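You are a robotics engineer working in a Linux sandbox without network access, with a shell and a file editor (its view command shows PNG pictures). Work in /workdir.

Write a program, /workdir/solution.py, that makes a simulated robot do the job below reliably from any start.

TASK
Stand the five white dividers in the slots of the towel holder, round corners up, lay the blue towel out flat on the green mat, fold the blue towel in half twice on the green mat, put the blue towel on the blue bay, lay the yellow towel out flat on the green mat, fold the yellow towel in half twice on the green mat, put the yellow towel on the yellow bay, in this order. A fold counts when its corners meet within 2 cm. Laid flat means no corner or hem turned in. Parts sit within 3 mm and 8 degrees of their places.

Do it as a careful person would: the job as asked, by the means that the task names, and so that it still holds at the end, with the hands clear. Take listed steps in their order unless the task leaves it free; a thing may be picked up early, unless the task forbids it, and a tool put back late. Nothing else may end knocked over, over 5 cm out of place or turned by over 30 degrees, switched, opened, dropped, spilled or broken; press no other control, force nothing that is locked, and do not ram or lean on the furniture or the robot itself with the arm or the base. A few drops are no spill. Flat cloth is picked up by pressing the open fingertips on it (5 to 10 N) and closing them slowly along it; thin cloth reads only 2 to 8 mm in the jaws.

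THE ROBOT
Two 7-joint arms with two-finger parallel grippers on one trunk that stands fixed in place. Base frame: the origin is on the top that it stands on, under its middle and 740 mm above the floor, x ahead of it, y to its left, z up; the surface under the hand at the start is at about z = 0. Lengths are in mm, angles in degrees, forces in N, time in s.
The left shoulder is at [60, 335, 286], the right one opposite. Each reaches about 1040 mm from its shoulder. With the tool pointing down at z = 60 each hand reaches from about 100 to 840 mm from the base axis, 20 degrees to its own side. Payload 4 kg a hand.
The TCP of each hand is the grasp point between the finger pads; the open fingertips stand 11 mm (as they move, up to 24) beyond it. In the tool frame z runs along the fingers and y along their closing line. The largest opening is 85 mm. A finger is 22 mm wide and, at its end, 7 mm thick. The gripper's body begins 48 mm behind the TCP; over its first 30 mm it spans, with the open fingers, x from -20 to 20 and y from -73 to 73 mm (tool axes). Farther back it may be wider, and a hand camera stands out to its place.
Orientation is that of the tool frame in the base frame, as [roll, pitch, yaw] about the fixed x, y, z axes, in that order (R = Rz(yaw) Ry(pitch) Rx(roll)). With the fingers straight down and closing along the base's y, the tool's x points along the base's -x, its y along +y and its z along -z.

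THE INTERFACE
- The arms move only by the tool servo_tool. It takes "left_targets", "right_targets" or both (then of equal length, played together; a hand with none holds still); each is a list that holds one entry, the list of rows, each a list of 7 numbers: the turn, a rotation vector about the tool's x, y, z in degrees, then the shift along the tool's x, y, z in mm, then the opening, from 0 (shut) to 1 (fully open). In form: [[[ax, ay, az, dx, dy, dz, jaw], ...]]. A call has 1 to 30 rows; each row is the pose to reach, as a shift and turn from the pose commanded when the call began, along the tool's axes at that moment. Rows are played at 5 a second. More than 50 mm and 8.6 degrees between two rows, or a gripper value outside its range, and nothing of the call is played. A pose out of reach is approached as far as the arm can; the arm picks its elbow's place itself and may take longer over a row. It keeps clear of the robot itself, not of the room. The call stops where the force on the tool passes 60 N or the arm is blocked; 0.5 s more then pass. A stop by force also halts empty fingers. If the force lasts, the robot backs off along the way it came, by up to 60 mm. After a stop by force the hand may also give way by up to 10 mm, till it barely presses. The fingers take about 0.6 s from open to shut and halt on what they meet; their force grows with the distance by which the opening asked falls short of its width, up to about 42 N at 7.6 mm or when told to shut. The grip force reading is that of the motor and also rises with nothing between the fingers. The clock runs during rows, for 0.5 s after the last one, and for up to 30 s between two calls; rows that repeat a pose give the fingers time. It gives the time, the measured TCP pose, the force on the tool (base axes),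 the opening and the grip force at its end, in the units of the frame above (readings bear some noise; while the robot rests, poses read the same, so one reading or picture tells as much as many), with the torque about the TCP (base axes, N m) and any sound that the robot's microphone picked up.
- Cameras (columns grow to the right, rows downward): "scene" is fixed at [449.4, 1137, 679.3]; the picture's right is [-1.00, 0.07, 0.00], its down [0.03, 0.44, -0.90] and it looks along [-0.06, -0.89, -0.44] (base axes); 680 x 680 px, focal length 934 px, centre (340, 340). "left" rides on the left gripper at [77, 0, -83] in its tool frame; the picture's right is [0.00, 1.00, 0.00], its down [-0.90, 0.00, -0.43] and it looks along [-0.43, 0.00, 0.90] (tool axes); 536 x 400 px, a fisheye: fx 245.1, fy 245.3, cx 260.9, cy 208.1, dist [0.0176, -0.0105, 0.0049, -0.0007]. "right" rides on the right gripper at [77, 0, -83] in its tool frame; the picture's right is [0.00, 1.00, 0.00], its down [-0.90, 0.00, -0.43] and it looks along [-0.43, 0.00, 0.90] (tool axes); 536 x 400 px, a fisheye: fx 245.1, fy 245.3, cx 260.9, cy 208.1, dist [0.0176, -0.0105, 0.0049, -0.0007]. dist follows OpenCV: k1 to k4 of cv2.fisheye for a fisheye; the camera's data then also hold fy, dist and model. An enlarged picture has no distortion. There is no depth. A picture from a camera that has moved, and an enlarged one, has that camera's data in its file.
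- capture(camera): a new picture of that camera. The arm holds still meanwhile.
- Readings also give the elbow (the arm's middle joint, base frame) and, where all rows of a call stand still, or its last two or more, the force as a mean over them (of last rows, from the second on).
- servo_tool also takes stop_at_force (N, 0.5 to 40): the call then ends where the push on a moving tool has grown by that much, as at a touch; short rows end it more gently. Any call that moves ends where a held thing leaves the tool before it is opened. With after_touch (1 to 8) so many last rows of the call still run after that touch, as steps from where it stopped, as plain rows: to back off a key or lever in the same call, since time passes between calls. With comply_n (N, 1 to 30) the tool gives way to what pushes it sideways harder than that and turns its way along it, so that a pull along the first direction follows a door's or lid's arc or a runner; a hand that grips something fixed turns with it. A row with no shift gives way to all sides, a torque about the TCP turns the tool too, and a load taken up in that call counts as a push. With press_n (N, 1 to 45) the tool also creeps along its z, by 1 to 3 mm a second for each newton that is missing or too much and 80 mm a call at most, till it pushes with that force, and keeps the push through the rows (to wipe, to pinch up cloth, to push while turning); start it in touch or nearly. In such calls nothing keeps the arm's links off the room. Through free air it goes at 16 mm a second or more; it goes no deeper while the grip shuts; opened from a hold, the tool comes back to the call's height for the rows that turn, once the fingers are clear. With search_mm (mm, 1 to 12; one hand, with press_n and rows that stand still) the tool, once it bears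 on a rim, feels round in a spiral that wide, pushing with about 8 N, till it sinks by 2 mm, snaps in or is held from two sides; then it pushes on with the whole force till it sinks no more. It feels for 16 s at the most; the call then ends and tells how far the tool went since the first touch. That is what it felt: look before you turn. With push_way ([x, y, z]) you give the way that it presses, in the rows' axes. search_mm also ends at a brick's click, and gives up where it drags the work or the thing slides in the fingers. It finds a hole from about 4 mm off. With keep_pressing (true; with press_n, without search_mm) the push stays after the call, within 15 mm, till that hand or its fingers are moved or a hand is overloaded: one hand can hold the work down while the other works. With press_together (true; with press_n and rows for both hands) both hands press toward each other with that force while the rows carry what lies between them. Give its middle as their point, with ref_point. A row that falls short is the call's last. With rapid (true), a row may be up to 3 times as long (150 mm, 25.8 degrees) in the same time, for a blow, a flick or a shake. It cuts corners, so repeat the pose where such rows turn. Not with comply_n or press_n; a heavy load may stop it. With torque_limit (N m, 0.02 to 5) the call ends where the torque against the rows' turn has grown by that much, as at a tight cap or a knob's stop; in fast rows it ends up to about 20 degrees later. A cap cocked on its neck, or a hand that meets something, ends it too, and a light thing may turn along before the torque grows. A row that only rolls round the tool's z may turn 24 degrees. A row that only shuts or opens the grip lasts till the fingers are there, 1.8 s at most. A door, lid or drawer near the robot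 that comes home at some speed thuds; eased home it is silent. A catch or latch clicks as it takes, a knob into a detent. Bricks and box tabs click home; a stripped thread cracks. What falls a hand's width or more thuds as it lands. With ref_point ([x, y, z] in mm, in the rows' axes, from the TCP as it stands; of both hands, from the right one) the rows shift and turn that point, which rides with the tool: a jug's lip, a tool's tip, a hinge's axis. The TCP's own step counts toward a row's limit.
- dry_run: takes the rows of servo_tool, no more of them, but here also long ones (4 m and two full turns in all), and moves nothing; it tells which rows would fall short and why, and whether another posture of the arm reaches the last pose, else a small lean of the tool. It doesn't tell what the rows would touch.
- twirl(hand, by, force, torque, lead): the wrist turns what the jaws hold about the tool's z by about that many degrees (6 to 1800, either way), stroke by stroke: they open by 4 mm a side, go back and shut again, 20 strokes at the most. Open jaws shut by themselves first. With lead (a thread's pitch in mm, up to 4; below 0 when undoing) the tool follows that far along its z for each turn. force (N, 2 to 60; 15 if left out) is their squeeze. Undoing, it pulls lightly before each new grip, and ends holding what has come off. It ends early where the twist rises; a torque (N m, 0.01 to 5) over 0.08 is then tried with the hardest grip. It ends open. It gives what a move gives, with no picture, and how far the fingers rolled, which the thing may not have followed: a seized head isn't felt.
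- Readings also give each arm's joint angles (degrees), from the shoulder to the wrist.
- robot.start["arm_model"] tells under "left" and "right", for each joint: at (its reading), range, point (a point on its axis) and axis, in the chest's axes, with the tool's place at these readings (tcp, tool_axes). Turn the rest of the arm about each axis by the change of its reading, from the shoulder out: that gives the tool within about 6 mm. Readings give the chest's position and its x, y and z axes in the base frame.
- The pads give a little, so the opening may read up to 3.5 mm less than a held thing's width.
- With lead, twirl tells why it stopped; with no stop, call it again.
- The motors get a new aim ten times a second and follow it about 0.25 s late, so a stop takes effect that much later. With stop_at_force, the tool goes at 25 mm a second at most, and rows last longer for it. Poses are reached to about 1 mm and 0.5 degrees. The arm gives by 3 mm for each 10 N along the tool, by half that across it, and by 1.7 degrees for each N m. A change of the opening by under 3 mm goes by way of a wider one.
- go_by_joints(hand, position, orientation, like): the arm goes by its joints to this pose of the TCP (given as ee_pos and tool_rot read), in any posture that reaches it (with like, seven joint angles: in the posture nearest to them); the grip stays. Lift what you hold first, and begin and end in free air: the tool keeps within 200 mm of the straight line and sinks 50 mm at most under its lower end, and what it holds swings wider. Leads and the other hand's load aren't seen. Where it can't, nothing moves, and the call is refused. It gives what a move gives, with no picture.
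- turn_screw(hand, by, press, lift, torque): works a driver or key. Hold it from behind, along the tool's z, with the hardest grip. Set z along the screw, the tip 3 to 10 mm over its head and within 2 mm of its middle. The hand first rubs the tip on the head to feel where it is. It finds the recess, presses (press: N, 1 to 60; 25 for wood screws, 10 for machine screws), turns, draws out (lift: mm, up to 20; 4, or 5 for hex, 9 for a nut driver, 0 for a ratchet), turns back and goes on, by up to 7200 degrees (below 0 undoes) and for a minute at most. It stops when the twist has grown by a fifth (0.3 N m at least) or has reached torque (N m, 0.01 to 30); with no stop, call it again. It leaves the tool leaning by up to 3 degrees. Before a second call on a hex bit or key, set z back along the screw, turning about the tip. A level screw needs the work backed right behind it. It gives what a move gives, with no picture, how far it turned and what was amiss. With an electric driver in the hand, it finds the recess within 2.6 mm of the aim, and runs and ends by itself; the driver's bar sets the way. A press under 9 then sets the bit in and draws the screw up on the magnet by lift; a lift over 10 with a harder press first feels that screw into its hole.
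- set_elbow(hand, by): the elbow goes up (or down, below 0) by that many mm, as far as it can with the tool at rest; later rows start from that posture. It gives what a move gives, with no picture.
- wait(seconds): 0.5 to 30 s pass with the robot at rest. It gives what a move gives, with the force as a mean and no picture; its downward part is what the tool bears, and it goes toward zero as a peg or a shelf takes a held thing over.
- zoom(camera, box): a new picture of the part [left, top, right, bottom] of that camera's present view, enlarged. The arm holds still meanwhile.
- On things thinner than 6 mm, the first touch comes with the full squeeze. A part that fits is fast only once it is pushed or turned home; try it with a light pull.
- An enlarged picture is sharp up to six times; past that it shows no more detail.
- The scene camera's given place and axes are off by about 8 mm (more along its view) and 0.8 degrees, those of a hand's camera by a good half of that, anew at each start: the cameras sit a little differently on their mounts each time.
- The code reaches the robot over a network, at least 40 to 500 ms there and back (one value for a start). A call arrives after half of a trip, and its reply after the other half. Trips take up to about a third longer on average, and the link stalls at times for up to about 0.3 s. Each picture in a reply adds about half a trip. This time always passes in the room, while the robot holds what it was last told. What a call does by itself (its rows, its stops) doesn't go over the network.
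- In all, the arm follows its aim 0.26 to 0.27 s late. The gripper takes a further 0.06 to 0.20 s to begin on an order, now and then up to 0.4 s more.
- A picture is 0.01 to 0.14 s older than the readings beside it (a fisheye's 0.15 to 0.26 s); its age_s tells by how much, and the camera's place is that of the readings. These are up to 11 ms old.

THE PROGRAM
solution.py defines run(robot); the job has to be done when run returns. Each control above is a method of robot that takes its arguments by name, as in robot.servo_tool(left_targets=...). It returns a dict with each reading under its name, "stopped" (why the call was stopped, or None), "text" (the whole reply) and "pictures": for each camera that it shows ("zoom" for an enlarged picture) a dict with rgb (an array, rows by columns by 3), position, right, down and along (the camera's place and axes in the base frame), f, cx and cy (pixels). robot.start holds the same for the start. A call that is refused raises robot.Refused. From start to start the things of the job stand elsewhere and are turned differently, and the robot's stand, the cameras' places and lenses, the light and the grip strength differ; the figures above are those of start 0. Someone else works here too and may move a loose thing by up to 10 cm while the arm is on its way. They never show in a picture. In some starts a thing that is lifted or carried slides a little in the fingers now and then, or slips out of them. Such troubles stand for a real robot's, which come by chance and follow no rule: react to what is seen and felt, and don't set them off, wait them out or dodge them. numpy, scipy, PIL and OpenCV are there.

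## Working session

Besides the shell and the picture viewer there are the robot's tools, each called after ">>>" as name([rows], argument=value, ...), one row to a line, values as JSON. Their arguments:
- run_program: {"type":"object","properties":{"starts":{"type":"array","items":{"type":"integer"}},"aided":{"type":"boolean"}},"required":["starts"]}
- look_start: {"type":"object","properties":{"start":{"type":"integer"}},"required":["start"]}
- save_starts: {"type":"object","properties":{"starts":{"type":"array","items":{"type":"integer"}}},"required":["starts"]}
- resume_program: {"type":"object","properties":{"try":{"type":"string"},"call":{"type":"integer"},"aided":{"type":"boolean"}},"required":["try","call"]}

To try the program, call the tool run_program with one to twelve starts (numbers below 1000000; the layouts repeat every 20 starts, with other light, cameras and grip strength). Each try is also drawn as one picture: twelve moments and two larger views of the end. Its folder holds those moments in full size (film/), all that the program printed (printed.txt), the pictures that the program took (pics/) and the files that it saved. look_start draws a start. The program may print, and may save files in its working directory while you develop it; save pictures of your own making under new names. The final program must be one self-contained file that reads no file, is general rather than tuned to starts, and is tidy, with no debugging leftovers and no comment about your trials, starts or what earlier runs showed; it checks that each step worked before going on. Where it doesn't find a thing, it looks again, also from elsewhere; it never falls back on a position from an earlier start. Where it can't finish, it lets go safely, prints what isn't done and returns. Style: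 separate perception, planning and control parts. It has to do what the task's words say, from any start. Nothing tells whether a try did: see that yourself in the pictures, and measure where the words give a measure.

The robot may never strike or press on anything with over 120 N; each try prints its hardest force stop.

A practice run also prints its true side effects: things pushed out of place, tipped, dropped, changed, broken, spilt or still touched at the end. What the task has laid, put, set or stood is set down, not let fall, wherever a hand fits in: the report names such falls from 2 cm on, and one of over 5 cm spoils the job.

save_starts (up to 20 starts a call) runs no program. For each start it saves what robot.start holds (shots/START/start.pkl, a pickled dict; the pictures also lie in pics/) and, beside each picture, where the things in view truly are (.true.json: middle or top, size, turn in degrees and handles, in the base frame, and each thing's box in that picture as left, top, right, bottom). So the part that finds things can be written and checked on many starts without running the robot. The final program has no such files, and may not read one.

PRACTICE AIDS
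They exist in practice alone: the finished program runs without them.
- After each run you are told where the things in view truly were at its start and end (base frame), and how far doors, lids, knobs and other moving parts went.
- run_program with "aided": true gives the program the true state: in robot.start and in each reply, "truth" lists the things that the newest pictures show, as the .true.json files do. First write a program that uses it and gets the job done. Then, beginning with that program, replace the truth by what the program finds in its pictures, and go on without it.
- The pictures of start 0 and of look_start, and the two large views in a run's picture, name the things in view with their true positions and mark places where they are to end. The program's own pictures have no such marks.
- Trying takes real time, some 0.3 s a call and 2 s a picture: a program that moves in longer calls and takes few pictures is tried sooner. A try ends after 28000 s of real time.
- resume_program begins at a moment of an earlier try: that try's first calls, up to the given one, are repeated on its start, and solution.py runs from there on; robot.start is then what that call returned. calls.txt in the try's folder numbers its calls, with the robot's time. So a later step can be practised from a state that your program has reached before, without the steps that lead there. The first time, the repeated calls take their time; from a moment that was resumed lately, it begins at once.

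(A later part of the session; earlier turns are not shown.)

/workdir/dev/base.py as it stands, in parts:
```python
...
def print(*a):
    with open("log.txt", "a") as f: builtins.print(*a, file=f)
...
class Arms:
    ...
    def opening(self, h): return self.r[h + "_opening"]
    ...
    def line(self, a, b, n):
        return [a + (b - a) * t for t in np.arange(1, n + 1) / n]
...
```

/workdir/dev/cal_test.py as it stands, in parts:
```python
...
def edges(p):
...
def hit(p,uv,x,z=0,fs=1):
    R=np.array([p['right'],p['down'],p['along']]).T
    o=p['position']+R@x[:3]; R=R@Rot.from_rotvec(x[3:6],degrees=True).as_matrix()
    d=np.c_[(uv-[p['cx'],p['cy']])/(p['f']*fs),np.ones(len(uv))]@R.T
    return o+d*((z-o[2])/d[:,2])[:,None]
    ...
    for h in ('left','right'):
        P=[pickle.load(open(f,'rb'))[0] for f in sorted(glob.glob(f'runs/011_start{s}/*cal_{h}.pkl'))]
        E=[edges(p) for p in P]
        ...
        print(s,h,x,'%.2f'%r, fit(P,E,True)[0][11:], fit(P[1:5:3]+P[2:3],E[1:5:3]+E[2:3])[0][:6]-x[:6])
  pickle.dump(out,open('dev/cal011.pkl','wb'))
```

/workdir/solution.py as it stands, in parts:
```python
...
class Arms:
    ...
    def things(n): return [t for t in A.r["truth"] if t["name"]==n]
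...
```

View /workdir/pics/sheet.jpg

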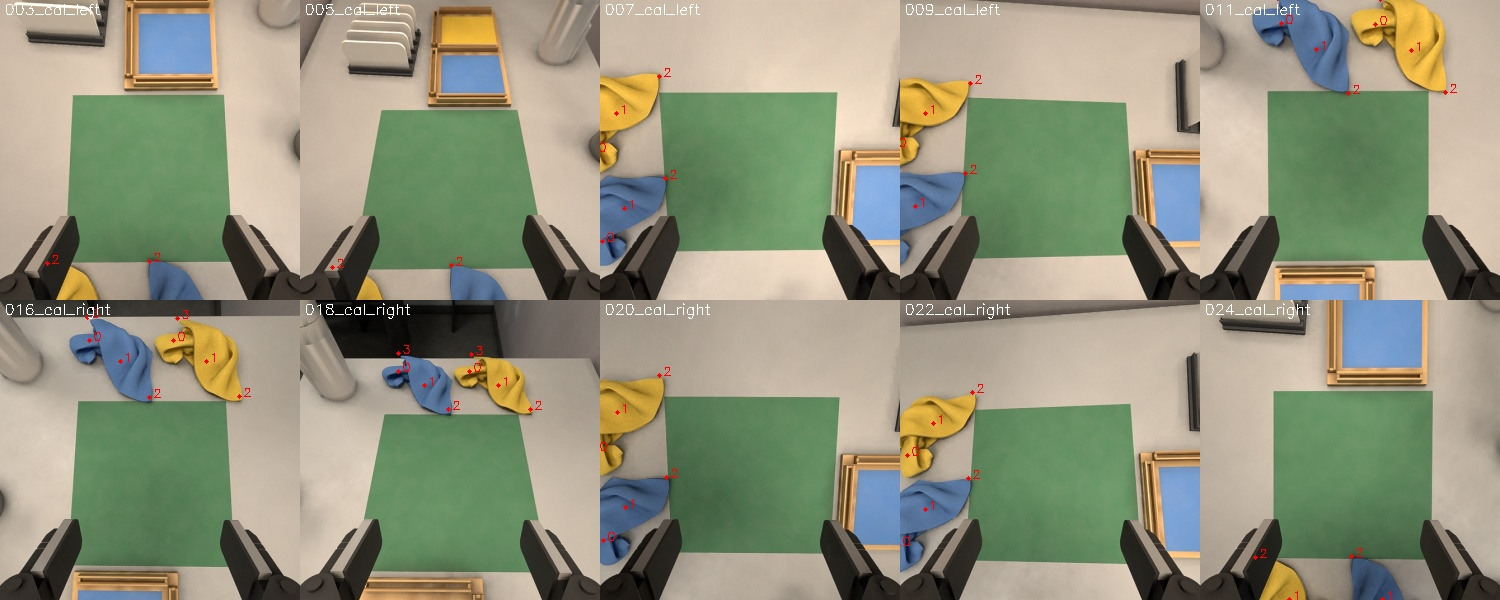

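```bash
cd /workdir; cat > dev/cal_test2.py <<'EOF'
import sys; sys.path.insert(0,'dev')
from cal_test import *
def fit2(P,E):
    def res(x):
        q=np.vstack([hit(p,e,x)[:,:2] for p,e in zip(P,E)])-[365,60]
        return (np.abs(q)-[170,180]).max(1)
    x=np.zeros(6)
    for sc in (5,0.4): r=least_squares(res,x,loss='cauchy',f_scale=sc); x=r.x
    return x,np.median(np.abs(r.fun))
def ortho(p,x,c,size,z,mm):
    R=np.array([p['right'],p['down'],p['along']]).T
    o=p['position']+R@x[:3]; R=R@Rot.from_rotvec(x[3:6],degrees=True).as_matrix()
    X,Y=np.meshgrid(c[0]+np.arange(-size[0],size[0],mm),c[1]-np.arange(-size[1],size[1],mm))
    d=(np.dstack([X,Y,np.full_like(X,z)])-o)@R
    return cv2.remap(p['rgb'],(p['cx']+p['f']*d[...,0]/d[...,2]).astype('f'),(p['cy']+p['f']*d[...,1]/d[...,2]).astype('f'),cv2.INTER_CUBIC)
out={}
for s in range(1,9):
    for h in ('left','right'):
        P=[pickle.load(open(f,'rb'))[0] for f in sorted(glob.glob(f'runs/011_start{s}/*cal_{h}.pkl'))]
        x,r=fit2(P,[edges(p) for p in P]); out[s,h]=x
        if s<4: print(s,h,x,r)
pickle.dump(out,open('dev/cal011.pkl','wb'))
def avg(name,c,size,z,mm):
    im=np.mean([ortho(pickle.load(open(glob.glob(f'runs/011_start{s}/*{name}.pkl')[0],'rb'))[0],out[s,'right'],c,size,z,mm) for s in range(1,9)],0)
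    im=np.ascontiguousarray(np.clip(im*1.4,0,255).astype(np.uint8)[...,::-1])
    return im
def ticks(im,c,size,mm,st):
    for v in np.arange(np.ceil((c[0]-size[0])/st)*st,c[0]+size[0],st):
        u=int(round((v-c[0]+size[0])/mm)); cv2.line(im,(u,0),(u,8),(0,0,255)); cv2.putText(im,str(int(v)),(u-12,20),0,0.35,(0,0,255))
    for v in np.arange(np.ceil((c[1]-size[1])/st)*st,c[1]+size[1],st):
        u=int(round((c[1]+size[1]-v)/mm)); cv2.line(im,(0,u),(8,u),(0,0,255)); cv2.putText(im,str(int(v)),(10,u+4),0,0.35,(0,0,255))
    return im
a=ticks(avg('slot',(395,-335),(30,30),26,0.1),(395,-335),(30,30),0.1,5)
b=ticks(avg('both',(235,-335),(30,30),26,0.1),(235,-335),(30,30),0.1,5)
cv2.imwrite('pics/o.png',np.hstack([a,b]))
im=avg('both',(315,-335),(120,220),12,0.25).astype(float)
bl=im[...,0]-im[...,2]; ye=im[...,1]-im[...,0]
def cross(v):
    lv=(np.median(v[len(v)//2-50:len(v)//2+50])+np.mean([v[0],v[-1]]))/2; i=np.where(v>lv)[0]; return np.array([i[0]-.5,i[-1]+.5])*0.25
ix=lambda x:int((x-195)*4); iy=lambda y:int((-115-y)*4)
print('blue x',cross(bl[iy(-260),ix(216):ix(392)])+216,'y',-155-cross(bl[iy(-155):iy(-319),ix(370)]))
print('yel x',cross(ye[iy(-410),ix(216):ix(392)])+216,'y',-351-cross(ye[iy(-351):iy(-515),ix(370)]))
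for s in range(1,9):
    p=pickle.load(open(glob.glob(f'runs/011_start{s}/*both.pkl')[0],'rb'))[0]; q=pickle.load(open(glob.glob(f'runs/011_start{s}/*towels.pkl')[0],'rb'))[0]
    col=lambda p,h,c,z: ortho(p,out[s,h],c,(3,3),z,1.).reshape(-1,3).mean(0).astype(int)
    print('table',col(p,'right',(600,-150),0),'mat',col(p,'right',(480,-80),0),'bb',col(p,'right',(340,-260),12),'yb',col(p,'right',(340,-410),12),'wood',col(p,'right',(408,-335),12),'| table',col(q,'left',(620,300),0),'bt',col(q,'left',(290,320),40),'yt',col(q,'left',(490,320),40))
EOF
python3 dev/cal_test2.py
```

```text
1 left [ 0.31  3.46 -0.21 -0.05 -0.49 -0.17] 0.30850098657290914
1 right [-0.7   4.29  0.04  0.28  0.25 -0.26] 0.9020147216304508
2 left [-0.38 -1.96  3.68 -0.68  0.18  0.21] 0.30067484560089497
2 right [ 0.23 -2.24 -0.82  0.21 -0.52 -0.17] 0.3230490004892772
3 left [-3.84  3.7  -3.98 -0.3   0.54  0.2 ] 0.3545415197966264
3 right [-2.28  3.24 -9.7  -0.12 -0.08  0.  ] 0.5915825651418061
blue x [223.12 386.62] y [-162.62 -312.12]
yel x [222.38 386.88] y [-357.38 -507.62]
table [157 141 130] mat [ 79 108  76] bb [100 119 152] yb [158 122  46] wood [161 123  89] | table [131 119 109] bt [ 60  77 104] yt [147 112  40]
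table [151 139 125] mat [ 76 106  74] bb [ 96 117 149] yb [154 121  45] wood [151 119  85] | table [130 119 107] bt [ 59  78 105] yt [147 114  40]
table [167 153 139] mat [ 85 116  83] bb [107 128 163] yb [157 122  47] wood [176 138 102] | table [144 132 122] bt [ 68  90 121] yt [165 128  49]
table [162 148 136] mat [ 83 113  81] bb [104 125 162] yb [163 126  49] wood [167 129  94] | table [152 136 125] bt [ 71  90 121] yt [171 128  47]
table [133 126 115] mat [67 95 67] bb [ 84 105 135] yb [124 100  38] wood [132 108  80] | table [107  93  80] bt [49 61 80] yt [122  89  29]
table [148 138 128] mat [ 75 106  76] bb [ 94 116 150] yb [153 121  47] wood [152 120  88] | table [106 103  97] bt [46 65 94] yt [118  97  36]
table [136 124 115] mat [68 94 67] bb [ 86 104 135] yb [138 107  40] wood [140 108  79] | table [111 102  94] bt [49 65 90] yt [125  96  34]
table [152 148 140] mat [ 76 112  82] bb [ 97 124 164] yb [151 126  51] wood [156 129  98] | table [132 126 119] bt [ 59  81 114] yt [147 119  46]
```

View /workdir/pics/o.png

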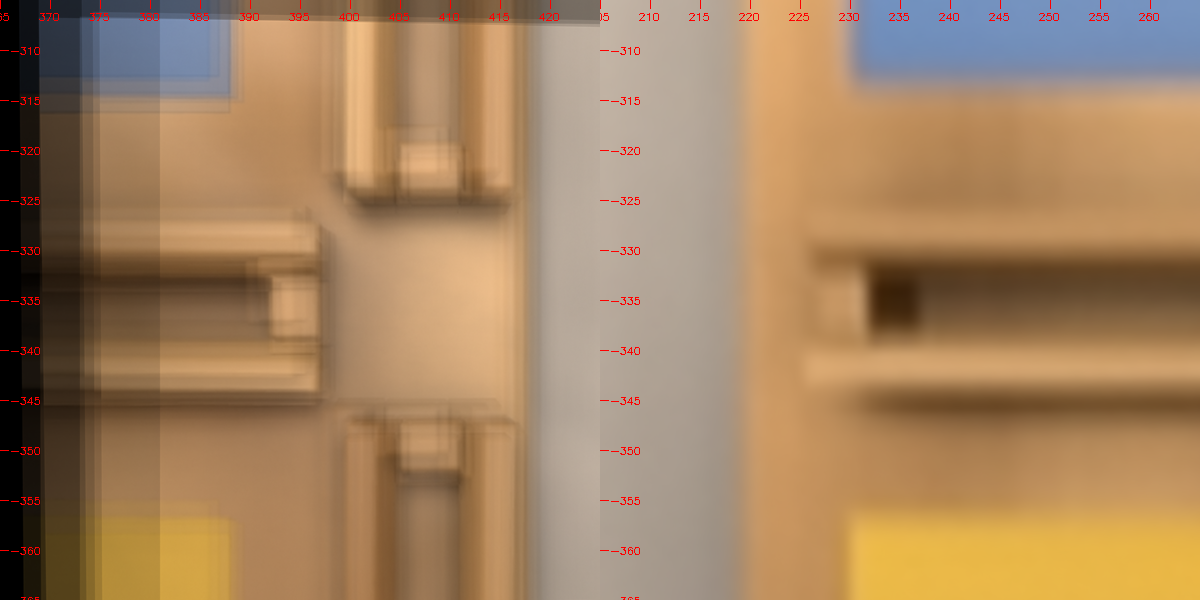

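```bash
cd /workdir; cat > dev/cal_test3.py <<'EOF'
import sys; sys.path.insert(0,'dev')
from cal_test import *
def hit2(p,uv,x):
    R=np.array([p['right'],p['down'],p['along']]).T
    o=p['position']+R@x[:3]+x[10:13]; R=Rot.from_rotvec(x[13:16],degrees=True).as_matrix()@R@Rot.from_rotvec(x[3:6],degrees=True).as_matrix()
    n=(uv-[p['cx'],p['cy']])/(p['f']*(1+x[6]/100))+x[7:9]/100
    n=n*(1+x[9]/100*(n**2).sum(1))[:,None]
    d=np.c_[n,np.ones(len(uv))]@R.T
    return o+d*((0-o[2])/d[:,2])[:,None]
def fit3(P,E,idx):
    def res(y):
        x=np.zeros(16); x[idx]=y
        q=np.vstack([hit2(p,e,x)[:,:2] for p,e in zip(P,E)])-[365,60]
        return np.r_[(np.abs(q)-[170,180]).max(1),y*0.02]
    x=np.zeros(len(idx))
    for sc in (5,0.4): r=least_squares(res,x,loss='cauchy',f_scale=sc); x=r.x
    return x,np.median(np.abs(r.fun))
for s in range(1,5):
    for h in ('left','right'):
        P=[pickle.load(open(f,'rb'))[0] for f in sorted(glob.glob(f'runs/011_start{s}/*cal_{h}.pkl'))]
        E=[edges(p) for p in P]
        for idx in ([0,1,2,3,4,5,6,7,8,9],[0,1,2,3,4,5,10,11,12,13,14,15]):
            x,r=fit3(P,E,idx); print(s,h,x,'%.3f'%r)
for f in sorted(glob.glob(f'runs/011_start1/*cal_right.pkl')):
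    p,_,r=pickle.load(open(f,'rb')); R=Rot.from_euler('xyz',r['right_tool_rot'],degrees=True).as_matrix()
    print(R.T@(p['position']-r['right_ee_pos']),1000*R.T@p['along'],p['f'],p['cx'],p['cy'])
EOF
python3 dev/cal_test3.py
```

```text
1 left [ 3.64  3.17  7.44 -0.3  -0.49 -0.17 -1.77 -0.81 -0.41  0.25] 0.217
1 left [ 0.5   2.76 -0.03 -0.16 -0.52 -0.15 -0.91 -0.03  0.09 -0.07 -0.12  0.04] 0.097
1 right [22.63  0.27 -9.05  0.    0.24 -0.29  2.15 -5.44  0.39 -0.35] 0.784
1 right [-0.39  0.05  1.73 -0.13  0.11 -0.3  -1.21 -0.83  1.3  -0.15 -0.07 -0.02] 0.110
2 left [-1.74 -1.51 -2.74 -0.49  0.25  0.2   1.46  0.19  0.24 -0.48] 0.284
2 left [-0.79 -1.43  4.76 -0.65  0.27  0.16  0.51  0.48  1.05  0.03  0.02 -0.05] 0.094
2 right [ 0.37 -2.72 22.67 -0.4  -0.5  -0.13 -5.57 -0.05 -1.2  -0.11] 0.371
2 right [ 0.69 -3.14 -0.33  0.22 -0.45 -0.24 -1.09  0.76  0.49  0.06 -0.01 -0.07] 0.094
3 left [-6.3   4.34  8.82 -0.37  0.31  0.22 -3.05  1.06 -0.25 -0.34] 0.222
3 left [-2.17  3.6  -2.79 -0.31  0.3   0.09 -0.28 -0.07  1.02 -0.05 -0.02 -0.15] 0.108
3 right [ -4.09   1.37 -27.55   0.23  -0.07  -0.08   4.1    0.35   1.17  -0.13] 0.526
3 right [-1.39  1.91 -9.05 -0.32 -0.27 -0.1   0.22 -0.56  0.5  -0.08 -0.03 -0.08] 0.115
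4 left [-0.22  0.83  7.53  0.33  0.17 -0.22  0.08 -0.06  0.31  0.38] 0.184
4 left [-0.47  2.21  8.75  0.31  0.2  -0.25  0.28 -0.29  1.27  0.08 -0.01 -0.02] 0.097
4 right [-1.18  0.84 13.88 -0.42  0.06 -0.72 -3.98  1.56 -0.31 -0.12] 0.462
4 right [ 4.22  0.97 -2.43 -0.29  0.18 -0.66 -0.25  0.88  0.54  0.08 -0.05  0.03] 0.108
[ 77.52   1.   -82.16] [-428.2    -0.8   903.67] 350.6 267.6 315.6
[ 77.67   0.94 -81.93] [-429.67   -0.16  902.95] 350.6 267.6 315.6
[ 77.86  -0.93 -82.37] [-430.61   -2.22  902.54] 350.6 267.6 315.6
[ 77.36  -1.03 -82.26] [-430.94   -1.34  902.39] 350.6 267.6 315.6
[ 75.63  -1.12 -83.  ] [-432.38    0.13  901.72] 350.6 267.6 315.6
```

```bash
cd /workdir; cat > dev/cal_test4.py <<'EOF'
import sys; sys.path.insert(0,'dev')
from cal_test import *
CP=np.array([77.,0,-83]); CR=np.array([[0,1,0],[-.9028,0,-.4301],[-.4301,0,.9028]]).T
def viaTCP(f,h):
    p,_,r=pickle.load(open(f,'rb')); R=Rot.from_euler('xyz',r[h+'_tool_rot'],degrees=True).as_matrix()
    q=dict(p); q['position']=r[h+'_ee_pos']+R@CP; q['right'],q['down'],q['along']=(R@CR).T
    return p,q,R
def fit2(P,E):
    def res(x):
        q=np.vstack([hit(p,e,x)[:,:2] for p,e in zip(P,E)])-[365,60]
        return (np.abs(q)-[170,180]).max(1)
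    x=np.zeros(6)
    for sc in (5,0.4): r=least_squares(res,x,loss='cauchy',f_scale=sc); x=r.x
    return x,np.median(np.abs(r.fun))
for s in range(1,9):
    h='right'
    P=[viaTCP(f,h)[1] for f in sorted(glob.glob(f'runs/011_start{s}/*cal_{h}.pkl'))]
    x,r=fit2(P,[edges(p) for p in P])
    V=[viaTCP(f,h) for f in sorted(glob.glob(f'runs/011_start{s}/*.pkl')) if 'left' not in f and 'towels' not in f]
    Am=np.vstack([np.c_[R,np.eye(3)] for p,q,R in V]); b=np.concatenate([p['position']-q['position'] for p,q,R in V])
    M=lambda p:np.array([p['right'],p['down'],p['along']]).T
    c=np.concatenate([Rot.from_matrix(M(p)@M(q).T).as_rotvec(degrees=True) for p,q,R in V])
    y=np.linalg.lstsq(Am,b,rcond=None)[0]; z=np.linalg.lstsq(Am,c,rcond=None)[0]
    print(s,x,'%.2f'%r,'|',y,'%.2f'%(Am@y-b).std(),z,'%.3f'%(Am@z-c).std())
EOF
python3 dev/cal_test4.py
```

```text
1 [-0.99 -0.38  0.86 -0.19  0.19 -0.23] 0.19 | [-0.12  0.07  0.02  0.97  1.16 -0.43] 0.19 [ 0.03 -0.01 -0.04  0.09  0.07 -0.1 ] 0.042
2 [ 0.24 -2.9  -0.42  0.21 -0.42 -0.23] 0.18 | [-0.12  0.05  0.07  0.89 -0.97 -0.31] 0.18 [ 0.02  0.01 -0.02 -0.05  0.02  0.01] 0.032
3 [-1.5   1.69 -9.07 -0.37 -0.26 -0.08] 0.13 | [-0.05  0.12 -0.35 -0.37  0.99 -0.66] 0.18 [ 0.02 -0.   -0.04  0.04  0.04  0.02] 0.038
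4 [ 3.79  1.2  -2.56 -0.26  0.22 -0.76] 0.16 | [-0.09  0.04 -0.24 -0.21 -1.21 -0.67] 0.22 [ 0.02 -0.   -0.06 -0.02  0.01 -0.01] 0.043
5 [-3.03 -2.19  5.99 -0.08  0.07 -0.35] 0.20 | [-0.11 -0.01 -0.04 -0.72 -1.   -0.44] 0.17 [ 0.   -0.02 -0.02  0.04 -0.03 -0.04] 0.030
6 [ 2.75  4.37 -1.17 -0.37  0.25 -0.25] 0.13 | [-0.04  0.05 -0.05  1.38  0.01 -0.52] 0.16 [ 0.01 -0.02  0.02 -0.05  0.01 -0.02] 0.032
7 [ 2.56  1.18  7.67  0.27 -0.08 -0.21] 0.14 | [-0.11 -0.   -0.09  1.3   0.34 -0.56] 0.18 [ 0.01 -0.01 -0.04  0.09  0.02 -0.  ] 0.035
8 [ 2.26 -0.65  0.04 -0.05  0.38 -0.09] 0.13 | [-0.09  0.03 -0.07  0.4   0.89 -0.4 ] 0.20 [ 0.   -0.   -0.02  0.   -0.03 -0.04] 0.033
```

```bash
mkdir -p /workdir/src && cd /workdir/src && cat > a_head.py <<'EOF'
"""Stand five dividers in the towel holder, then spread, fold and put away two towels.

Parts: geometry, perception (pictures to places), planning (places to hand paths), control (paths
to the robot) and the job that ties them together. Lengths are in mm, angles in degrees, forces in N.
"""
from dataclasses import dataclass

import cv2
import numpy as np
from scipy import ndimage
from scipy.optimize import least_squares
from scipy.spatial.transform import Rotation

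# The robot.
HANDS = ("left", "right")
SIDE = {"left": 1, "right": -1}
SHOULDER = {hand: np.array([60.0, 335.0 * side, 286.0]) for hand, side in SIDE.items()}
TOOL_DOWN = np.diag([-1.0, 1.0, -1.0])
WRIST_TO_TCP = 310.0
WRIST_NEAREST = 250.0
OPEN = 85.0
FINGER_THICKNESS = 7.0
TRAVEL_Z = 190.0

# The sizes of the things.
DIVIDER_LENGTH, DIVIDER_HEIGHT, DIVIDER_RADIUS = 160.0, 75.0, 16.0
STAND_FLOOR, STAND_PITCH = 6.0, 42.0
HOLDER_FLOOR, HOLDER_RAIL = 12.0, 26.0
TOWEL_SIDE, LAYER = 278.0, 6.0

# The holder in its own frame: x runs from its open front to its back, y from yellow to blue.
BAYS = {"blue": (0.0, 98.0), "yellow": (0.0, -98.0)}
BAY_PAINT = np.array([164.0, 150.0])
BOARD_MIDDLE, BOARD_SIZE = np.array([10.0, 0.0]), np.array([208.0, 412.0])
SLOTS = ((7.0, -196.0, 0.0), (103.0, -98.0, 90.0), (7.0, 0.0, 0.0),
         (103.0, 98.0, 90.0), (7.0, 196.0, 0.0))


class Setback(Exception):
    """A step did not work out; the caller may try again."""


# ---------------------------------------------------------------------------------------------
# Geometry
# ---------------------------------------------------------------------------------------------

def length(vector):
    return np.linalg.norm(vector, axis=-1)


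def unit(vector):
    return vector / (length(vector)[..., None] + 1e-9)


def way(angle):
    return np.array([np.cos(np.radians(angle)), np.sin(np.radians(angle))])


def heading(vector):
    return np.degrees(np.arctan2(vector[1], vector[0]))


def nearest_angle(angle, to, period=360.0):
    return to + (angle - to + period / 2) % period - period / 2


def box_distance(points, size):
    """Signed distance of points from the rim of a box about the origin, negative inside."""
    return (np.abs(points) - np.asarray(size) / 2).max(axis=-1)


@dataclass
class Frame:
    """A place on the table and the heading of its x axis."""
    origin: np.ndarray
    angle: float = 0.0

    @property
    def axes(self):
        return np.array([way(self.angle), way(self.angle + 90)])

    def world(self, points):
        return self.origin + np.asarray(points, float) @ self.axes

    def local(self, points):
        return (np.asarray(points, float) - self.origin) @ self.axes.T

    def child(self, x, y, angle=0.0):
        return Frame(self.world([x, y]), self.angle + angle)


# A hand's pose is an array that can be interpolated: the TCP, the yaw about the vertical (not
# wrapped, as the wrist has end stops), the lean of the fingers as a level vector, the opening.
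XY, XYZ, Z, YAW, LEAN, JAW = slice(0, 2), slice(0, 3), 2, 3, slice(4, 6), 6


def pose(xy, z, yaw, jaw, lean=(0.0, 0.0)):
    return np.array([*xy, z, yaw, *lean, jaw], float)


def altered(q, shift=(0.0, 0.0), rise=0.0, jaw=None):
    return pose(q[XY] + shift, q[Z] + rise, q[YAW], q[JAW] if jaw is None else jaw, q[LEAN])


def swing(lean):
    return Rotation.from_rotvec([lean[1], -lean[0], 0.0], degrees=True).as_matrix()


def tool_axes(q):
    return swing(q[LEAN]) @ Rotation.from_euler("z", q[YAW], degrees=True).as_matrix() @ TOOL_DOWN


def pose_from_axes(tcp, axes, yaw_near, jaw):
    fingers = axes[:, 2]
    lean = np.degrees(np.arctan2(length(fingers[:2]), -fingers[2])) * way(heading(fingers))
    yaw = heading((swing(lean).T @ axes @ TOOL_DOWN)[:, 0])
    return pose(tcp[:2], tcp[2], nearest_angle(yaw, yaw_near), jaw, lean)


def pose_with(tool_point, xy, z, yaw, jaw, lean=(0.0, 0.0)):
    """The pose that brings a point given in the tool's frame to a place."""
    q = pose(xy, z, yaw, jaw, lean)
    q[XYZ] -= tool_axes(q) @ tool_point
    return q


def tip_reach(jaw):
    """How far the fingertips stand beyond the TCP; they swing on links of 57 mm."""
    return np.sqrt(57.0 ** 2 - (jaw / 2 - 6.0) ** 2) - 32.8


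EOF
cat > b_perception.py <<'EOF'
# ---------------------------------------------------------------------------------------------
# Perception
# ---------------------------------------------------------------------------------------------

@dataclass
class Mount:
    """A hand camera's place and axes (right, down, along as columns) in its tool's frame."""
    place: np.ndarray
    axes: np.ndarray

    def corrected(self, error):
        turn = Rotation.from_rotvec(error[3:6], degrees=True).as_matrix()
        return Mount(self.place + error[:3], self.axes @ turn)


@dataclass
class Plan:
    """A picture redrawn to scale on a level plane; rows run along the frame's y."""
    rgb: np.ndarray
    seen: np.ndarray
    frame: Frame
    xs: np.ndarray
    ys: np.ndarray

    def world(self, pixels):
        step = self.xs[1] - self.xs[0]
        return self.frame.world(np.asarray(pixels) * step + [self.xs[0], self.ys[0]])

    def places(self):
        return self.frame.world(np.dstack(np.meshgrid(self.xs, self.ys)))


class View:
    """An undistorted picture of a hand camera, placed by the pose of its tool."""

    def __init__(self, picture, hand_pose, mount):
        self.rgb = without_cast(picture["rgb"].astype(np.float32))
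        self.focal = picture["f"]
        self.centre = np.array([picture["cx"], picture["cy"]])
        self.pose = hand_pose
        self.eye, self.axes = self.camera(mount)
        self.seen = self._beside_gripper()

    def camera(self, mount):
        tool = tool_axes(self.pose)
        return self.pose[XYZ] + tool @ mount.place, tool @ mount.axes

    def pixels(self, points):
        local = (points - self.eye) @ self.axes
        return self.centre + self.focal * local[..., :2] / np.maximum(local[..., 2:], 1.0)

    def on_level(self, pixels, z, mount=None):
        eye, axes = self.camera(mount) if mount else (self.eye, self.axes)
        rays = np.c_[(pixels - self.centre) / self.focal, np.ones(len(pixels))] @ axes.T
        return eye[:2] + rays[:, :2] * ((z - eye[2]) / rays[:, 2:])

    def plan(self, frame, half, z, step=1.0):
        xs, ys = (np.arange(-reach, reach + step / 2, step) for reach in half)
        places = frame.world(np.dstack(np.meshgrid(xs, ys)))
        where = self.pixels(np.dstack([places, np.full(places.shape[:2], z)])).astype(np.float32)
        seen = cv2.remap(self.seen, where, None, cv2.INTER_NEAREST) > 0
        return Plan(cv2.remap(self.rgb, where, None, cv2.INTER_LINEAR), seen, frame, xs, ys)

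    def _beside_gripper(self):
        pad, tip = self.pose[JAW] / 2, tip_reach(self.pose[JAW])
        finger = [(14, pad - 3, tip + 4), (14, pad + 12, tip + 4),
                  (16, pad - 3, tip - 42), (16, pad + 20, tip - 42)]
        links = [(22, pad - 2, tip - 36), (22, pad + 34, tip - 36), (23, 76, -90), (23, 0, -90)]
        palm = [(22, 0, -58), (22, 40, -58), (42, 0, -110), (42, 42, -110)]
        seen = np.zeros(self.rgb.shape[:2], np.uint8)
        seen[2:-2, 2:-2] = 1
        for part in (finger, links, palm):
            for side in (1, -1):
                points = np.array([(x * s, y * side, z) for x, y, z in part for s in (1, -1)])
                pixels = self.pixels(self.pose[XYZ] + points @ tool_axes(self.pose).T)
                cv2.fillConvexPoly(seen, cv2.convexHull(np.round(pixels).astype(np.int32)), 0)
        return seen


def chroma(rgb):
    """Red and blue against green, as logarithms, which shade leaves as they are."""
    logs = np.log(rgb + 2.0)
    return logs[..., 0] - logs[..., 1], logs[..., 2] - logs[..., 1]


def without_cast(rgb):
    """The picture with its colours scaled so that the table is grey."""
    small = cv2.resize(rgb, (96, 96), interpolation=cv2.INTER_AREA)
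    red, blue = chroma(small)
    grey = (np.hypot(red - 0.06, blue + 0.06) < 0.17) & (small[..., 1] > 70)
    if grey.mean() < 0.03:
        return rgb
    return rgb * np.exp([-np.median(red[grey]), 0, -np.median(blue[grey])]).astype(np.float32)


def has_colour(rgb, colour):
    red, blue = chroma(rgb)
    tests = {"green": (red < -0.2) & (blue < 0.0),
             "blue": (blue > 0.13) & (red < -0.12),
             "yellow": (blue < -0.55) & (red > -0.2) & (red < 0.02 - 0.35 * blue),
             "wood": (red > 0.07) & (blue < -0.12) & (blue > -0.5),
             "grey": np.hypot(red, blue) < 0.13}
    return tests[colour] & (rgb.max(axis=-1) > 20)


def colour_mask(picture, colour):
    return has_colour(cv2.GaussianBlur(picture.rgb, (0, 0), 1.0), colour) & (picture.seen > 0)


def outlines(mask, least_area):
    """The outer contours of a mask's patches in pixels, the largest first."""
    found = cv2.findContours(mask.astype(np.uint8), cv2.RETR_EXTERNAL, cv2.CHAIN_APPROX_NONE)[0]
    found = sorted(found, key=cv2.contourArea, reverse=True)
    return [c[:, 0].astype(np.float32) for c in found if cv2.contourArea(c) >= least_area]


def morphed(mask, operation, size):
    disc = cv2.getStructuringElement(cv2.MORPH_ELLIPSE, (size, size))
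    return cv2.morphologyEx(mask.astype(np.uint8), operation, disc) > 0


def bounding_box(points, angle_near=0.0):
    """The frame and the size of the smallest rectangle round the points."""
    middle, _, angle = cv2.minAreaRect(points.astype(np.float32))
    frame = Frame(np.array(middle), nearest_angle(angle, angle_near, 90.0))
    return frame, np.ptp(frame.local(points), axis=0)


def colour_border(view, inside, outside):
    """Where one colour meets another in a view, to a fraction of a pixel."""
    found = [np.zeros((0, 2))]
    steps = np.linspace(-4.0, 4.0, 17)
    for contour in outlines(colour_mask(view, inside), 500):
        along = unit(np.roll(contour, -4, axis=0) - np.roll(contour, 4, axis=0))
        outward = np.c_[-along[:, 1], along[:, 0]]
        where = (contour[:, None] + outward[:, None] * steps[:, None]).astype(np.float32)
        profile = cv2.remap(view.rgb, where, None, cv2.INTER_LINEAR)
        first, last = profile[:, :2].mean(axis=1), profile[:, -2:].mean(axis=1)
        change = first - last
        share = np.einsum("nkc,nc->nk", profile - last[:, None], change)
        share /= length(change)[:, None] ** 2 + 1e-6
        offset = (share[:, 1:] + share[:, :-1]).mean(axis=1) * 4.0 - 4.0
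        clean = has_colour(first, inside) & has_colour(last, outside)
        clean &= cv2.remap(view.seen, where, None, cv2.INTER_NEAREST).all(axis=1)
        found.append((contour + outward * offset[:, None])[clean][::3])
    return np.vstack(found)


def overview(view, z):
    return view.plan(Frame(view.eye[:2]), (460, 460), z, step=2.0)


def find_mat(views):
    """The mat's rough frame and size from the green in these views."""
    points = []
    for view in views:
        plan = overview(view, 0.0)
        points += [plan.world(c) for c in outlines(colour_mask(plan, "green"), 2500)[:1]]
    return bounding_box(np.vstack(points)) if points else None


def calibrate(views, mount, mat, size):
    """Fit a camera's mount together with the mat's frame and size to the mat's edges."""
    borders = [colour_border(view, "green", "grey") for view in views]
    if sum(len(border) > 60 for border in borders) < 3:
        raise Setback("too little of the mat's edge is in view")

    def misfit(x):
        frame, trial = Frame(x[6:8], x[8]), mount.corrected(x)
        edge = [box_distance(frame.local(view.on_level(border, 0.0, trial)), x[9:])
                for view, border in zip(views, borders)]
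        return np.concatenate(edge + [x[:3] / 20, x[3:6] / 3])

    x = np.r_[np.zeros(6), mat.origin, mat.angle, size]
    for scale in (8.0, 2.0, 0.5):
        fit = least_squares(misfit, x, loss="cauchy", f_scale=scale)
        x = fit.x
    if np.median(np.abs(fit.fun)) > 0.8:
        raise Setback("the views of the mat do not agree")
    return mount.corrected(x), Frame(x[6:8], x[8]), x[9:]


def find_holder(view):
    """The holder's frame, from a blue and a yellow patch that lie side by side in wood."""
    plan = overview(view, HOLDER_FLOOR)
    middles = {colour: [bounding_box(plan.world(c))[0].origin
                        for c in outlines(colour_mask(plan, colour), 2000)] for colour in BAYS}
    for blue in middles["blue"]:
        for yellow in middles["yellow"]:
            if abs(length(blue - yellow) - 2 * BAYS["blue"][1]) < 40:
                holder = fit_holder(view, Frame((blue + yellow) / 2, heading(blue - yellow) - 90))
                if holder:
                    return holder
    return None


def fit_holder(view, guess):
    """The holder's frame fitted to the edges of its painted bays, or None if they do not fit."""
    edges = {colour: view.on_level(colour_border(view, colour, "wood"), HOLDER_FLOOR)
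             for colour in BAYS}
    if sum(map(len, edges.values())) < 80:
        return None

    def in_bays(x):
        return np.vstack([Frame(x[:2], x[2]).local(edges[c]) - BAYS[c] for c in BAYS])

    x = np.r_[guess.origin, guess.angle]
    for scale in (10.0, 2.0, 0.5):
        fit = least_squares(lambda x: box_distance(in_bays(x), BAY_PAINT), x,
                            loss="cauchy", f_scale=scale)
        x = fit.x
    fitting = np.abs(fit.fun) < 1.5
    on_sides = (np.abs(in_bays(x)) - BAY_PAINT / 2).argmax(axis=1)[fitting]
    if fitting.mean() < 0.6 or np.bincount(on_sides, minlength=2).min() < 20:
        return None
    return Frame(x[:2], x[2])


def find_stand(view):
    """The frame of the black divider stand, with x along its slots and away from the robot."""
    plan = overview(view, 2 * STAND_FLOOR)
    smooth = cv2.GaussianBlur(plan.rgb, (0, 0), 1.0)
    bright = smooth.max(axis=2)
    table = np.percentile(bright[colour_mask(plan, "grey")], 70)
    dark = (bright < 0.55 * table) & (np.hypot(*chroma(smooth)) < 0.25) & plan.seen
    dark = morphed(morphed(dark, cv2.MORPH_OPEN, 3), cv2.MORPH_CLOSE, 21)
    for contour in outlines(dark, 4000):
        frame, size = bounding_box(plan.world(contour))
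        if size.min() > 120 and size.max() < 235:
            within = box_distance(frame.local(plan.places()), size) < -15
            slope_y, slope_x = np.gradient(bright)
            across = np.degrees(np.angle(((slope_x + 1j * slope_y)[within] ** 2).sum())) / 2
            return Frame(frame.origin, nearest_angle(across + 90, 0.0, 180.0))
    return None


def find_top_edge(view, guess, z):
    """The frame of an upright divider near a guess, seen edge-on from above its +x end."""
    step = 0.25
    plan = view.plan(guess, (115, 28), z, step)
    white = plan.rgb[..., 2]
    stations, middles = [], []
    for x in np.arange(-15.0, 60.0, 10.0):
        profile = white[:, np.abs(plan.xs - x) < 5].mean(axis=1)
        core = ndimage.uniform_filter1d(profile, 17)
        flank = ndimage.uniform_filter1d(profile, 7)
        ridge = (core - np.maximum(np.roll(flank, 19), np.roll(flank, -19))) / (core.max() + 1)
        best = np.where(np.abs(plan.ys) < STAND_PITCH / 2, ridge, 0.0).argmax()
        if ridge[best] > 0.08:
            slope = ndimage.gaussian_filter1d(profile, 1.5, order=1)[best - 20:best + 21]
            stations.append(x)
            middles.append(plan.ys[best] + ((slope.argmax() + slope.argmin()) / 2 - 20) * step)
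    if len(stations) < 6:
        return None
    line = np.polyfit(stations, middles, 1)
    if np.abs(np.polyval(line, stations) - middles).max() > 1.0:
        return None
    rows = (np.polyval(line, plan.xs) - plan.ys[0]) / step
    along = ndimage.map_coordinates(ndimage.uniform_filter(white, (11, 1)),
                                    [rows, np.arange(len(rows))], order=1, mode="nearest")
    fall = -ndimage.gaussian_filter1d(along, 2.0, order=1)
    fall[(plan.xs < 55) | ~plan.seen[len(plan.ys) // 2]] = 0.0
    edge = guess.child(0.0, line[1], np.degrees(np.arctan(line[0])))
    first = np.flatnonzero(fall >= 0.6 * fall.max())[0]
    end = edge.world([plan.xs[first + fall[first:first + 8].argmax()], 0.0])
    end = view.on_level(view.pixels(np.array([[*end, z]])), z - DIVIDER_RADIUS)[0]
    return edge.child(edge.local(end)[0] - DIVIDER_LENGTH / 2, 0.0)


@dataclass
class Corner:
    """A point of a towel's outline; the less its doubt, the more it looks like a true corner."""
    tip: np.ndarray
    inward: float
    doubt: float


class Cloth:
    """A towel's outline on the table: points 1 mm apart, counter-clockwise."""

    def __init__(self, plan, contour):
        points = plan.world(contour)
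        hidden = morphed(~plan.seen, cv2.MORPH_DILATE, 9)
        hidden[[0, -1]] = hidden[:, [0, -1]] = True
        hidden = hidden[contour[:, 1].astype(int), contour[:, 0].astype(int)]
        self.area = cv2.contourArea(points.astype(np.float32), oriented=True)
        if self.area < 0:
            points, hidden, self.area = points[::-1], hidden[::-1], -self.area
        points = ndimage.gaussian_filter1d(points, 1.2, axis=0, mode="wrap")
        run = np.r_[0.0, np.cumsum(length(np.diff(points, axis=0)))]
        even = np.arange(0.0, run[-1])
        self.points = np.c_[np.interp(even, run, points[:, 0]), np.interp(even, run, points[:, 1])]
        self.hidden = np.interp(even, run, hidden) > 0
        moments = cv2.moments(self.points.astype(np.float32))
        self.middle = np.array([moments["m10"], moments["m01"]]) / moments["m00"]

    def corners(self):
        """The outline's sharp outward points, the most corner-like first."""
        ahead = unit(np.roll(self.points, -12, axis=0) - self.points)
        behind = unit(self.points - np.roll(self.points, 12, axis=0))
        turn = np.degrees(np.angle((ahead @ [1, 1j]) / (behind @ [1, 1j] + 1e-9)))
        peaks = (turn == ndimage.maximum_filter1d(turn, 31, mode="wrap")) & (turn > 35)
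        peaks &= ~ndimage.maximum_filter1d(self.hidden, 61, mode="wrap")
        return sorted(map(self._corner, np.flatnonzero(peaks)), key=lambda c: c.doubt)

    def _corner(self, index):
        tip = self.points[index]
        sides, bends, gaps = [], [], []
        for sense in (1, -1):
            side = self.points.take(index + sense * np.arange(4, 42), axis=0, mode="wrap")
            direction = np.linalg.svd(side - side.mean(axis=0))[2][0]
            direction *= np.sign(direction @ (side[-1] - side[0]))
            normal = np.array([-direction[1], direction[0]])
            sides.append(heading(direction))
            bends.append(np.std(side @ normal))
            gaps.append(abs((tip - side.mean(axis=0)) @ normal))
        angle = (sides[1] - sides[0]) % 360
        doubt = abs(angle - 85) / 15 + max(bends) + max(gaps) / 3
        return Corner(tip, sides[0] + angle / 2, doubt)

    def quad(self, angle):
        """The outline's four outermost points: near right, far right, far left, near left."""
        frame, _ = bounding_box(self.points, angle)
        local = frame.local(self.points)
        return self.points[[(local @ d).argmax() for d in ((-1, -1), (1, -1), (1, 1), (-1, 1))]]


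def find_cloth(view, colour, z, holder=None):
    """The largest patch of a towel's colour in a view, leaving out the holder if one is given."""
    reach = min(400.0, view.eye[2])
    plan = view.plan(Frame(view.eye[:2]), (reach, reach), z)
    mask = colour_mask(plan, colour)
    if holder:
        mask &= box_distance(holder.local(plan.places()) - BOARD_MIDDLE, BOARD_SIZE) > 0
    found = outlines(morphed(mask, cv2.MORPH_OPEN, 3), 2500)
    return Cloth(plan, found[0]) if found else None


EOF
cd /workdir; cat > dev/ptest.py <<'EOF'
import glob,pickle,time
exec(open('src/a_head.py').read()+open('src/b_perception.py').read())
np.set_printoptions(precision=2,suppress=True,linewidth=200)
M0=Mount(np.array([77.,0,-83]),np.array([[0,1,0],[-.9028,0,-.4301],[-.4301,0,.9028]]).T)
def load(f,h,m):
    p,t,r=pickle.load(open(f,'rb')); R=Rotation.from_euler('xyz',r[h+'_tool_rot'],degrees=True).as_matrix()
    v=View(p,pose_from_axes(np.array(r[h+'_ee_pos']),R,0,r[h+'_opening']),m); v.truth=t; return v
ims=[]
for s in range(1,9):
    d=f'runs/011_start{s}/'; M={}
    for h in HANDS:
        V=[load(f,h,M0) for f in sorted(glob.glob(d+f'*cal_{h}.pkl'))+glob.glob(d+('*towels.pkl' if h=='left' else '*both.pkl'))+(glob.glob(d+'*after[34].pkl') if h=='right' else [])]
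        t=time.time(); M[h],mat,size=calibrate(V,M0,*find_mat(V[:2]))
        print(s,h,M[h].place-M0.place,mat.origin,'%.2f'%mat.angle,size,'%.1fs'%(time.time()-t))
    g=lambda n,h='right': load(glob.glob(d+f'*{n}.pkl')[0],h,M[h])
    st=[t for t in g('both').truth if t['name']=='divider stand'][0]
    print('  ',find_holder(g('both')),find_stand(g('both')),find_stand(g('stand')),st['centre'],st['yaw'])
    o=[]
    for k in range(5):
        v=g(f'pre{k}'); e=find_top_edge(v,Frame(v.pose[XY]+[3,-5],nearest_angle(v.pose[YAW],0,180)+2),81.)
        T=min([t for t in v.truth if t['name']=='white divider'],key=lambda t:length(t['centre'][:2]-v.pose[XY]))
        o.append(None if e is None else np.r_[e.local(T['centre'][:2]),e.angle-T['yaw']].round(1).tolist())
    print('  ',o)
    v=g('towels','left')
    print('  ',[(c.tip.round().tolist(),int(c.inward),round(float(c.doubt),1)) for c in find_cloth(v,'blue',10.).corners()[:4]])
    if s==1:
        for v in (g('both'),g('pre1'),g('after3')):
            im=v.rgb.copy()*1.3; im[v.seen==0]+=[0,60,0]; ims.append(np.clip(im,0,255).astype(np.uint8)[...,::-1])
cv2.imwrite('pics/o.png',cv2.resize(np.hstack(ims),None,fx=.7,fy=.7))
EOF
python3 dev/ptest.py | sed 's/np.float64//g; s/Frame(origin=array//g' | cut -c1-200
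```

```text
1 left [-3.3   0.64 -0.85] [365.06  60.09] -0.25 [339.61 359.74] 0.2s
1 right [-0.46 -0.4   1.13] [364.81  59.97] 0.09 [339.6 359.8] 0.2s
   ([ 304.95, -334.98]), angle=(0.07207375775202346)) ([ 591.34, -338.26]), angle=np.float32(-9.525177)) ([ 592.41, -335.61]), angle=np.float32(-10.033295)) [591.0, -339.0, 9.0] -9.0
   [[0.5, 0.3, -0.4], [-0.3, 0.5, -0.3], [-0.2, -0.0, -0.4], [-0.1, -0.2, -0.3], [0.2, 0.2, -0.5]]
   [([362.0, 235.0], 128, 1.6), ([364.0, 362.0], 208, 2.8), ([170.0, 387.0], -33, 3.3), ([213.0, 419.0], -53, 9.1)]
2 left [-0.11 -1.24  3.59] [365.31  59.87] -0.69 [340.49 360.56] 0.2s
2 right [3.57 0.45 1.11] [365.16  60.22] 0.16 [340.05 360.1 ] 0.2s
   ([ 304.84, -335.03]), angle=(0.24512809394095075)) ([ 547.31, -342.79]), angle=np.float32(-4.153717)) ([ 549.13, -341.56]), angle=np.float32(-3.9914856)) [548.0, -342.0, 9.0] -4.0
   [[0.3, 0.3, 0.3], [-0.0, -0.0, 0.2], [-0.3, 0.3, 0.2], [-0.1, 0.4, 0.2], [-0.9, 0.4, 0.2]]
   [([362.0, 236.0], 127, 1.4), ([171.0, 390.0], -34, 3.3), ([366.0, 360.0], 207, 3.3), ([259.0, 428.0], -108, 4.5)]
3 left [-2.35 -2.18 -4.73] [365.1  60. ] -0.49 [339.71 359.7 ] 0.2s
3 right [ 2.01 -1.28 -9.24] [364.98  60.  ] -0.01 [340.09 360.21] 0.3s
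   ([ 304.88, -334.88]), angle=(-0.02343748851772659)) ([ 599.69, -318.46]), angle=np.float32(-1.0322266)) ([ 600.7 , -314.41]), angle=np.float32(-1.3382263)) [600.0, -316.0, 9.0] -1.0
   [[0.6, 0.2, -0.1], [0.8, 0.2, -0.2], [-0.1, 0.4, -0.2], [-0.0, 0.1, -0.2], [0.7, 0.1, -0.2]]
   [([362.0, 235.0], 128, 1.5), ([365.0, 360.0], 206, 3.3), ([172.0, 388.0], -34, 3.5), ([213.0, 419.0], -57, 10.7)]
4 left [-5.44 -0.58  6.2 ] [365.03  59.96] -0.41 [339.85 359.98] 0.2s
4 right [-0.3   3.79 -2.85] [364.79  59.84] 0.03 [339.85 359.86] 0.2s
   ([ 304.9 , -335.06]), angle=(0.01037666421376108)) ([ 548.24, -343.29]), angle=np.float32(7.0913696)) ([ 549.01, -340.49]), angle=np.float32(7.4309464)) [548.0, -342.0, 9.0] 7.0
   [[0.7, 0.2, 0.0], [0.0, 0.3, 0.1], [0.4, 0.2, -0.1], [-0.1, -0.4, -0.1], [-0.3, 0.0, -0.1]]
   [([362.0, 235.0], 127, 1.3), ([365.0, 362.0], 207, 2.9), ([170.0, 388.0], -33, 3.3), ([213.0, 420.0], -54, 9.1)]
5 left [-0.77 -2.5   0.32] [365.43  59.95] -0.27 [339.92 360.07] 0.2s
5 right [-1.08 -3.17  6.15] [365.07  59.9 ] -0.02 [339.98 359.99] 0.2s
   ([ 304.66, -334.86]), angle=(-0.0839371659203902)) ([ 601.04, -328.1 ]), angle=np.float32(-20.599396)) ([ 596.14, -328.96]), angle=np.float32(-22.146729)) [595.0, -331.0, 9.0] -21.0
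   [[0.4, 0.1, 0.2], [0.3, 0.7, 0.2], [0.4, 0.3, 0.2], [0.9, -0.2, 0.3], [0.1, -0.3, 0.2]]
   [([362.0, 235.0], 128, 1.7), ([170.0, 387.0], -33, 3.1), ([365.0, 360.0], 207, 3.4), ([213.0, 419.0], -56, 9.9)]
6 left [ 1.64 -3.34 -1.39] [365.12  60.22] 0.73 [339.14 359.16] 0.2s
6 right [-3.41  1.46 -2.37] [364.87  60.01] -0.15 [339.64 359.55] 0.3s
   ([ 305.02, -334.18]), angle=(-0.2722343087668779)) ([ 565.18, -359.9 ]), angle=np.float32(-7.007141)) ([ 566.57, -356.72]), angle=np.float32(-6.7180176)) [566.0, -358.0, 9.0] -6.0
   [[-0.2, -0.3, -0.1], [-0.5, -0.3, -0.3], [-0.0, -0.7, -0.1], [-0.3, -0.9, -0.2], [0.5, -0.4, -0.3]]
   [([365.0, 235.0], 128, 1.3), ([365.0, 360.0], 208, 3.4), ([171.0, 384.0], -32, 3.4), ([212.0, 416.0], -52, 9.2)]
7 left [ 3.23 -1.18 -4.49] [364.99  60.24] 0.66 [339.65 359.72] 0.2s
7 right [-4.73  2.72  6.3 ] [365.02  59.85] -0.03 [339.86 360.01] 0.2s
   ([ 304.85, -335.13]), angle=(-0.02868445047967493)) ([ 573.84, -306.23]), angle=np.float32(-10.558838)) ([ 576.09, -300.08]), angle=np.float32(-11.678528)) [574.0, -305.0, 9.0] -11.0
   [[0.7, 0.2, 0.2], [0.6, 1.0, 0.1], [0.3, 0.7, 0.1], [0.6, 0.4, 0.2], [1.1, 0.2, 0.2]]
   [([364.0, 236.0], 129, 1.5), ([365.0, 360.0], 208, 3.3), ([169.0, 385.0], -32, 3.4), ([211.0, 416.0], -53, 10.0)]
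8 left [0.7  4.88 1.07] [365.19  60.04] 0.30 [339.83 359.84] 0.2s
8 right [0.38 2.02 0.72] [365.11  59.85] 0.03 [339.54 359.64] 0.2s
   ([ 304.8 , -334.67]), angle=(-0.00021183151541546833)) ([ 596.05, -321.28]), angle=np.float32(11.151863)) ([ 595.32, -318.56]), angle=np.float32(11.669281)) [596.0, -320.0, 9.0] 11.0
   [[-0.2, 0.7, 0.0], [-0.0, 0.5, 0.1], [-0.1, 0.6, 0.1], [-0.0, 0.1, 0.1], [0.1, 0.8, 0.1]]
   [([363.0, 235.0], 128, 1.5), ([365.0, 362.0], 209, 2.8), ([170.0, 386.0], -33, 3.2), ([211.0, 418.0], -54, 9.7)]
```

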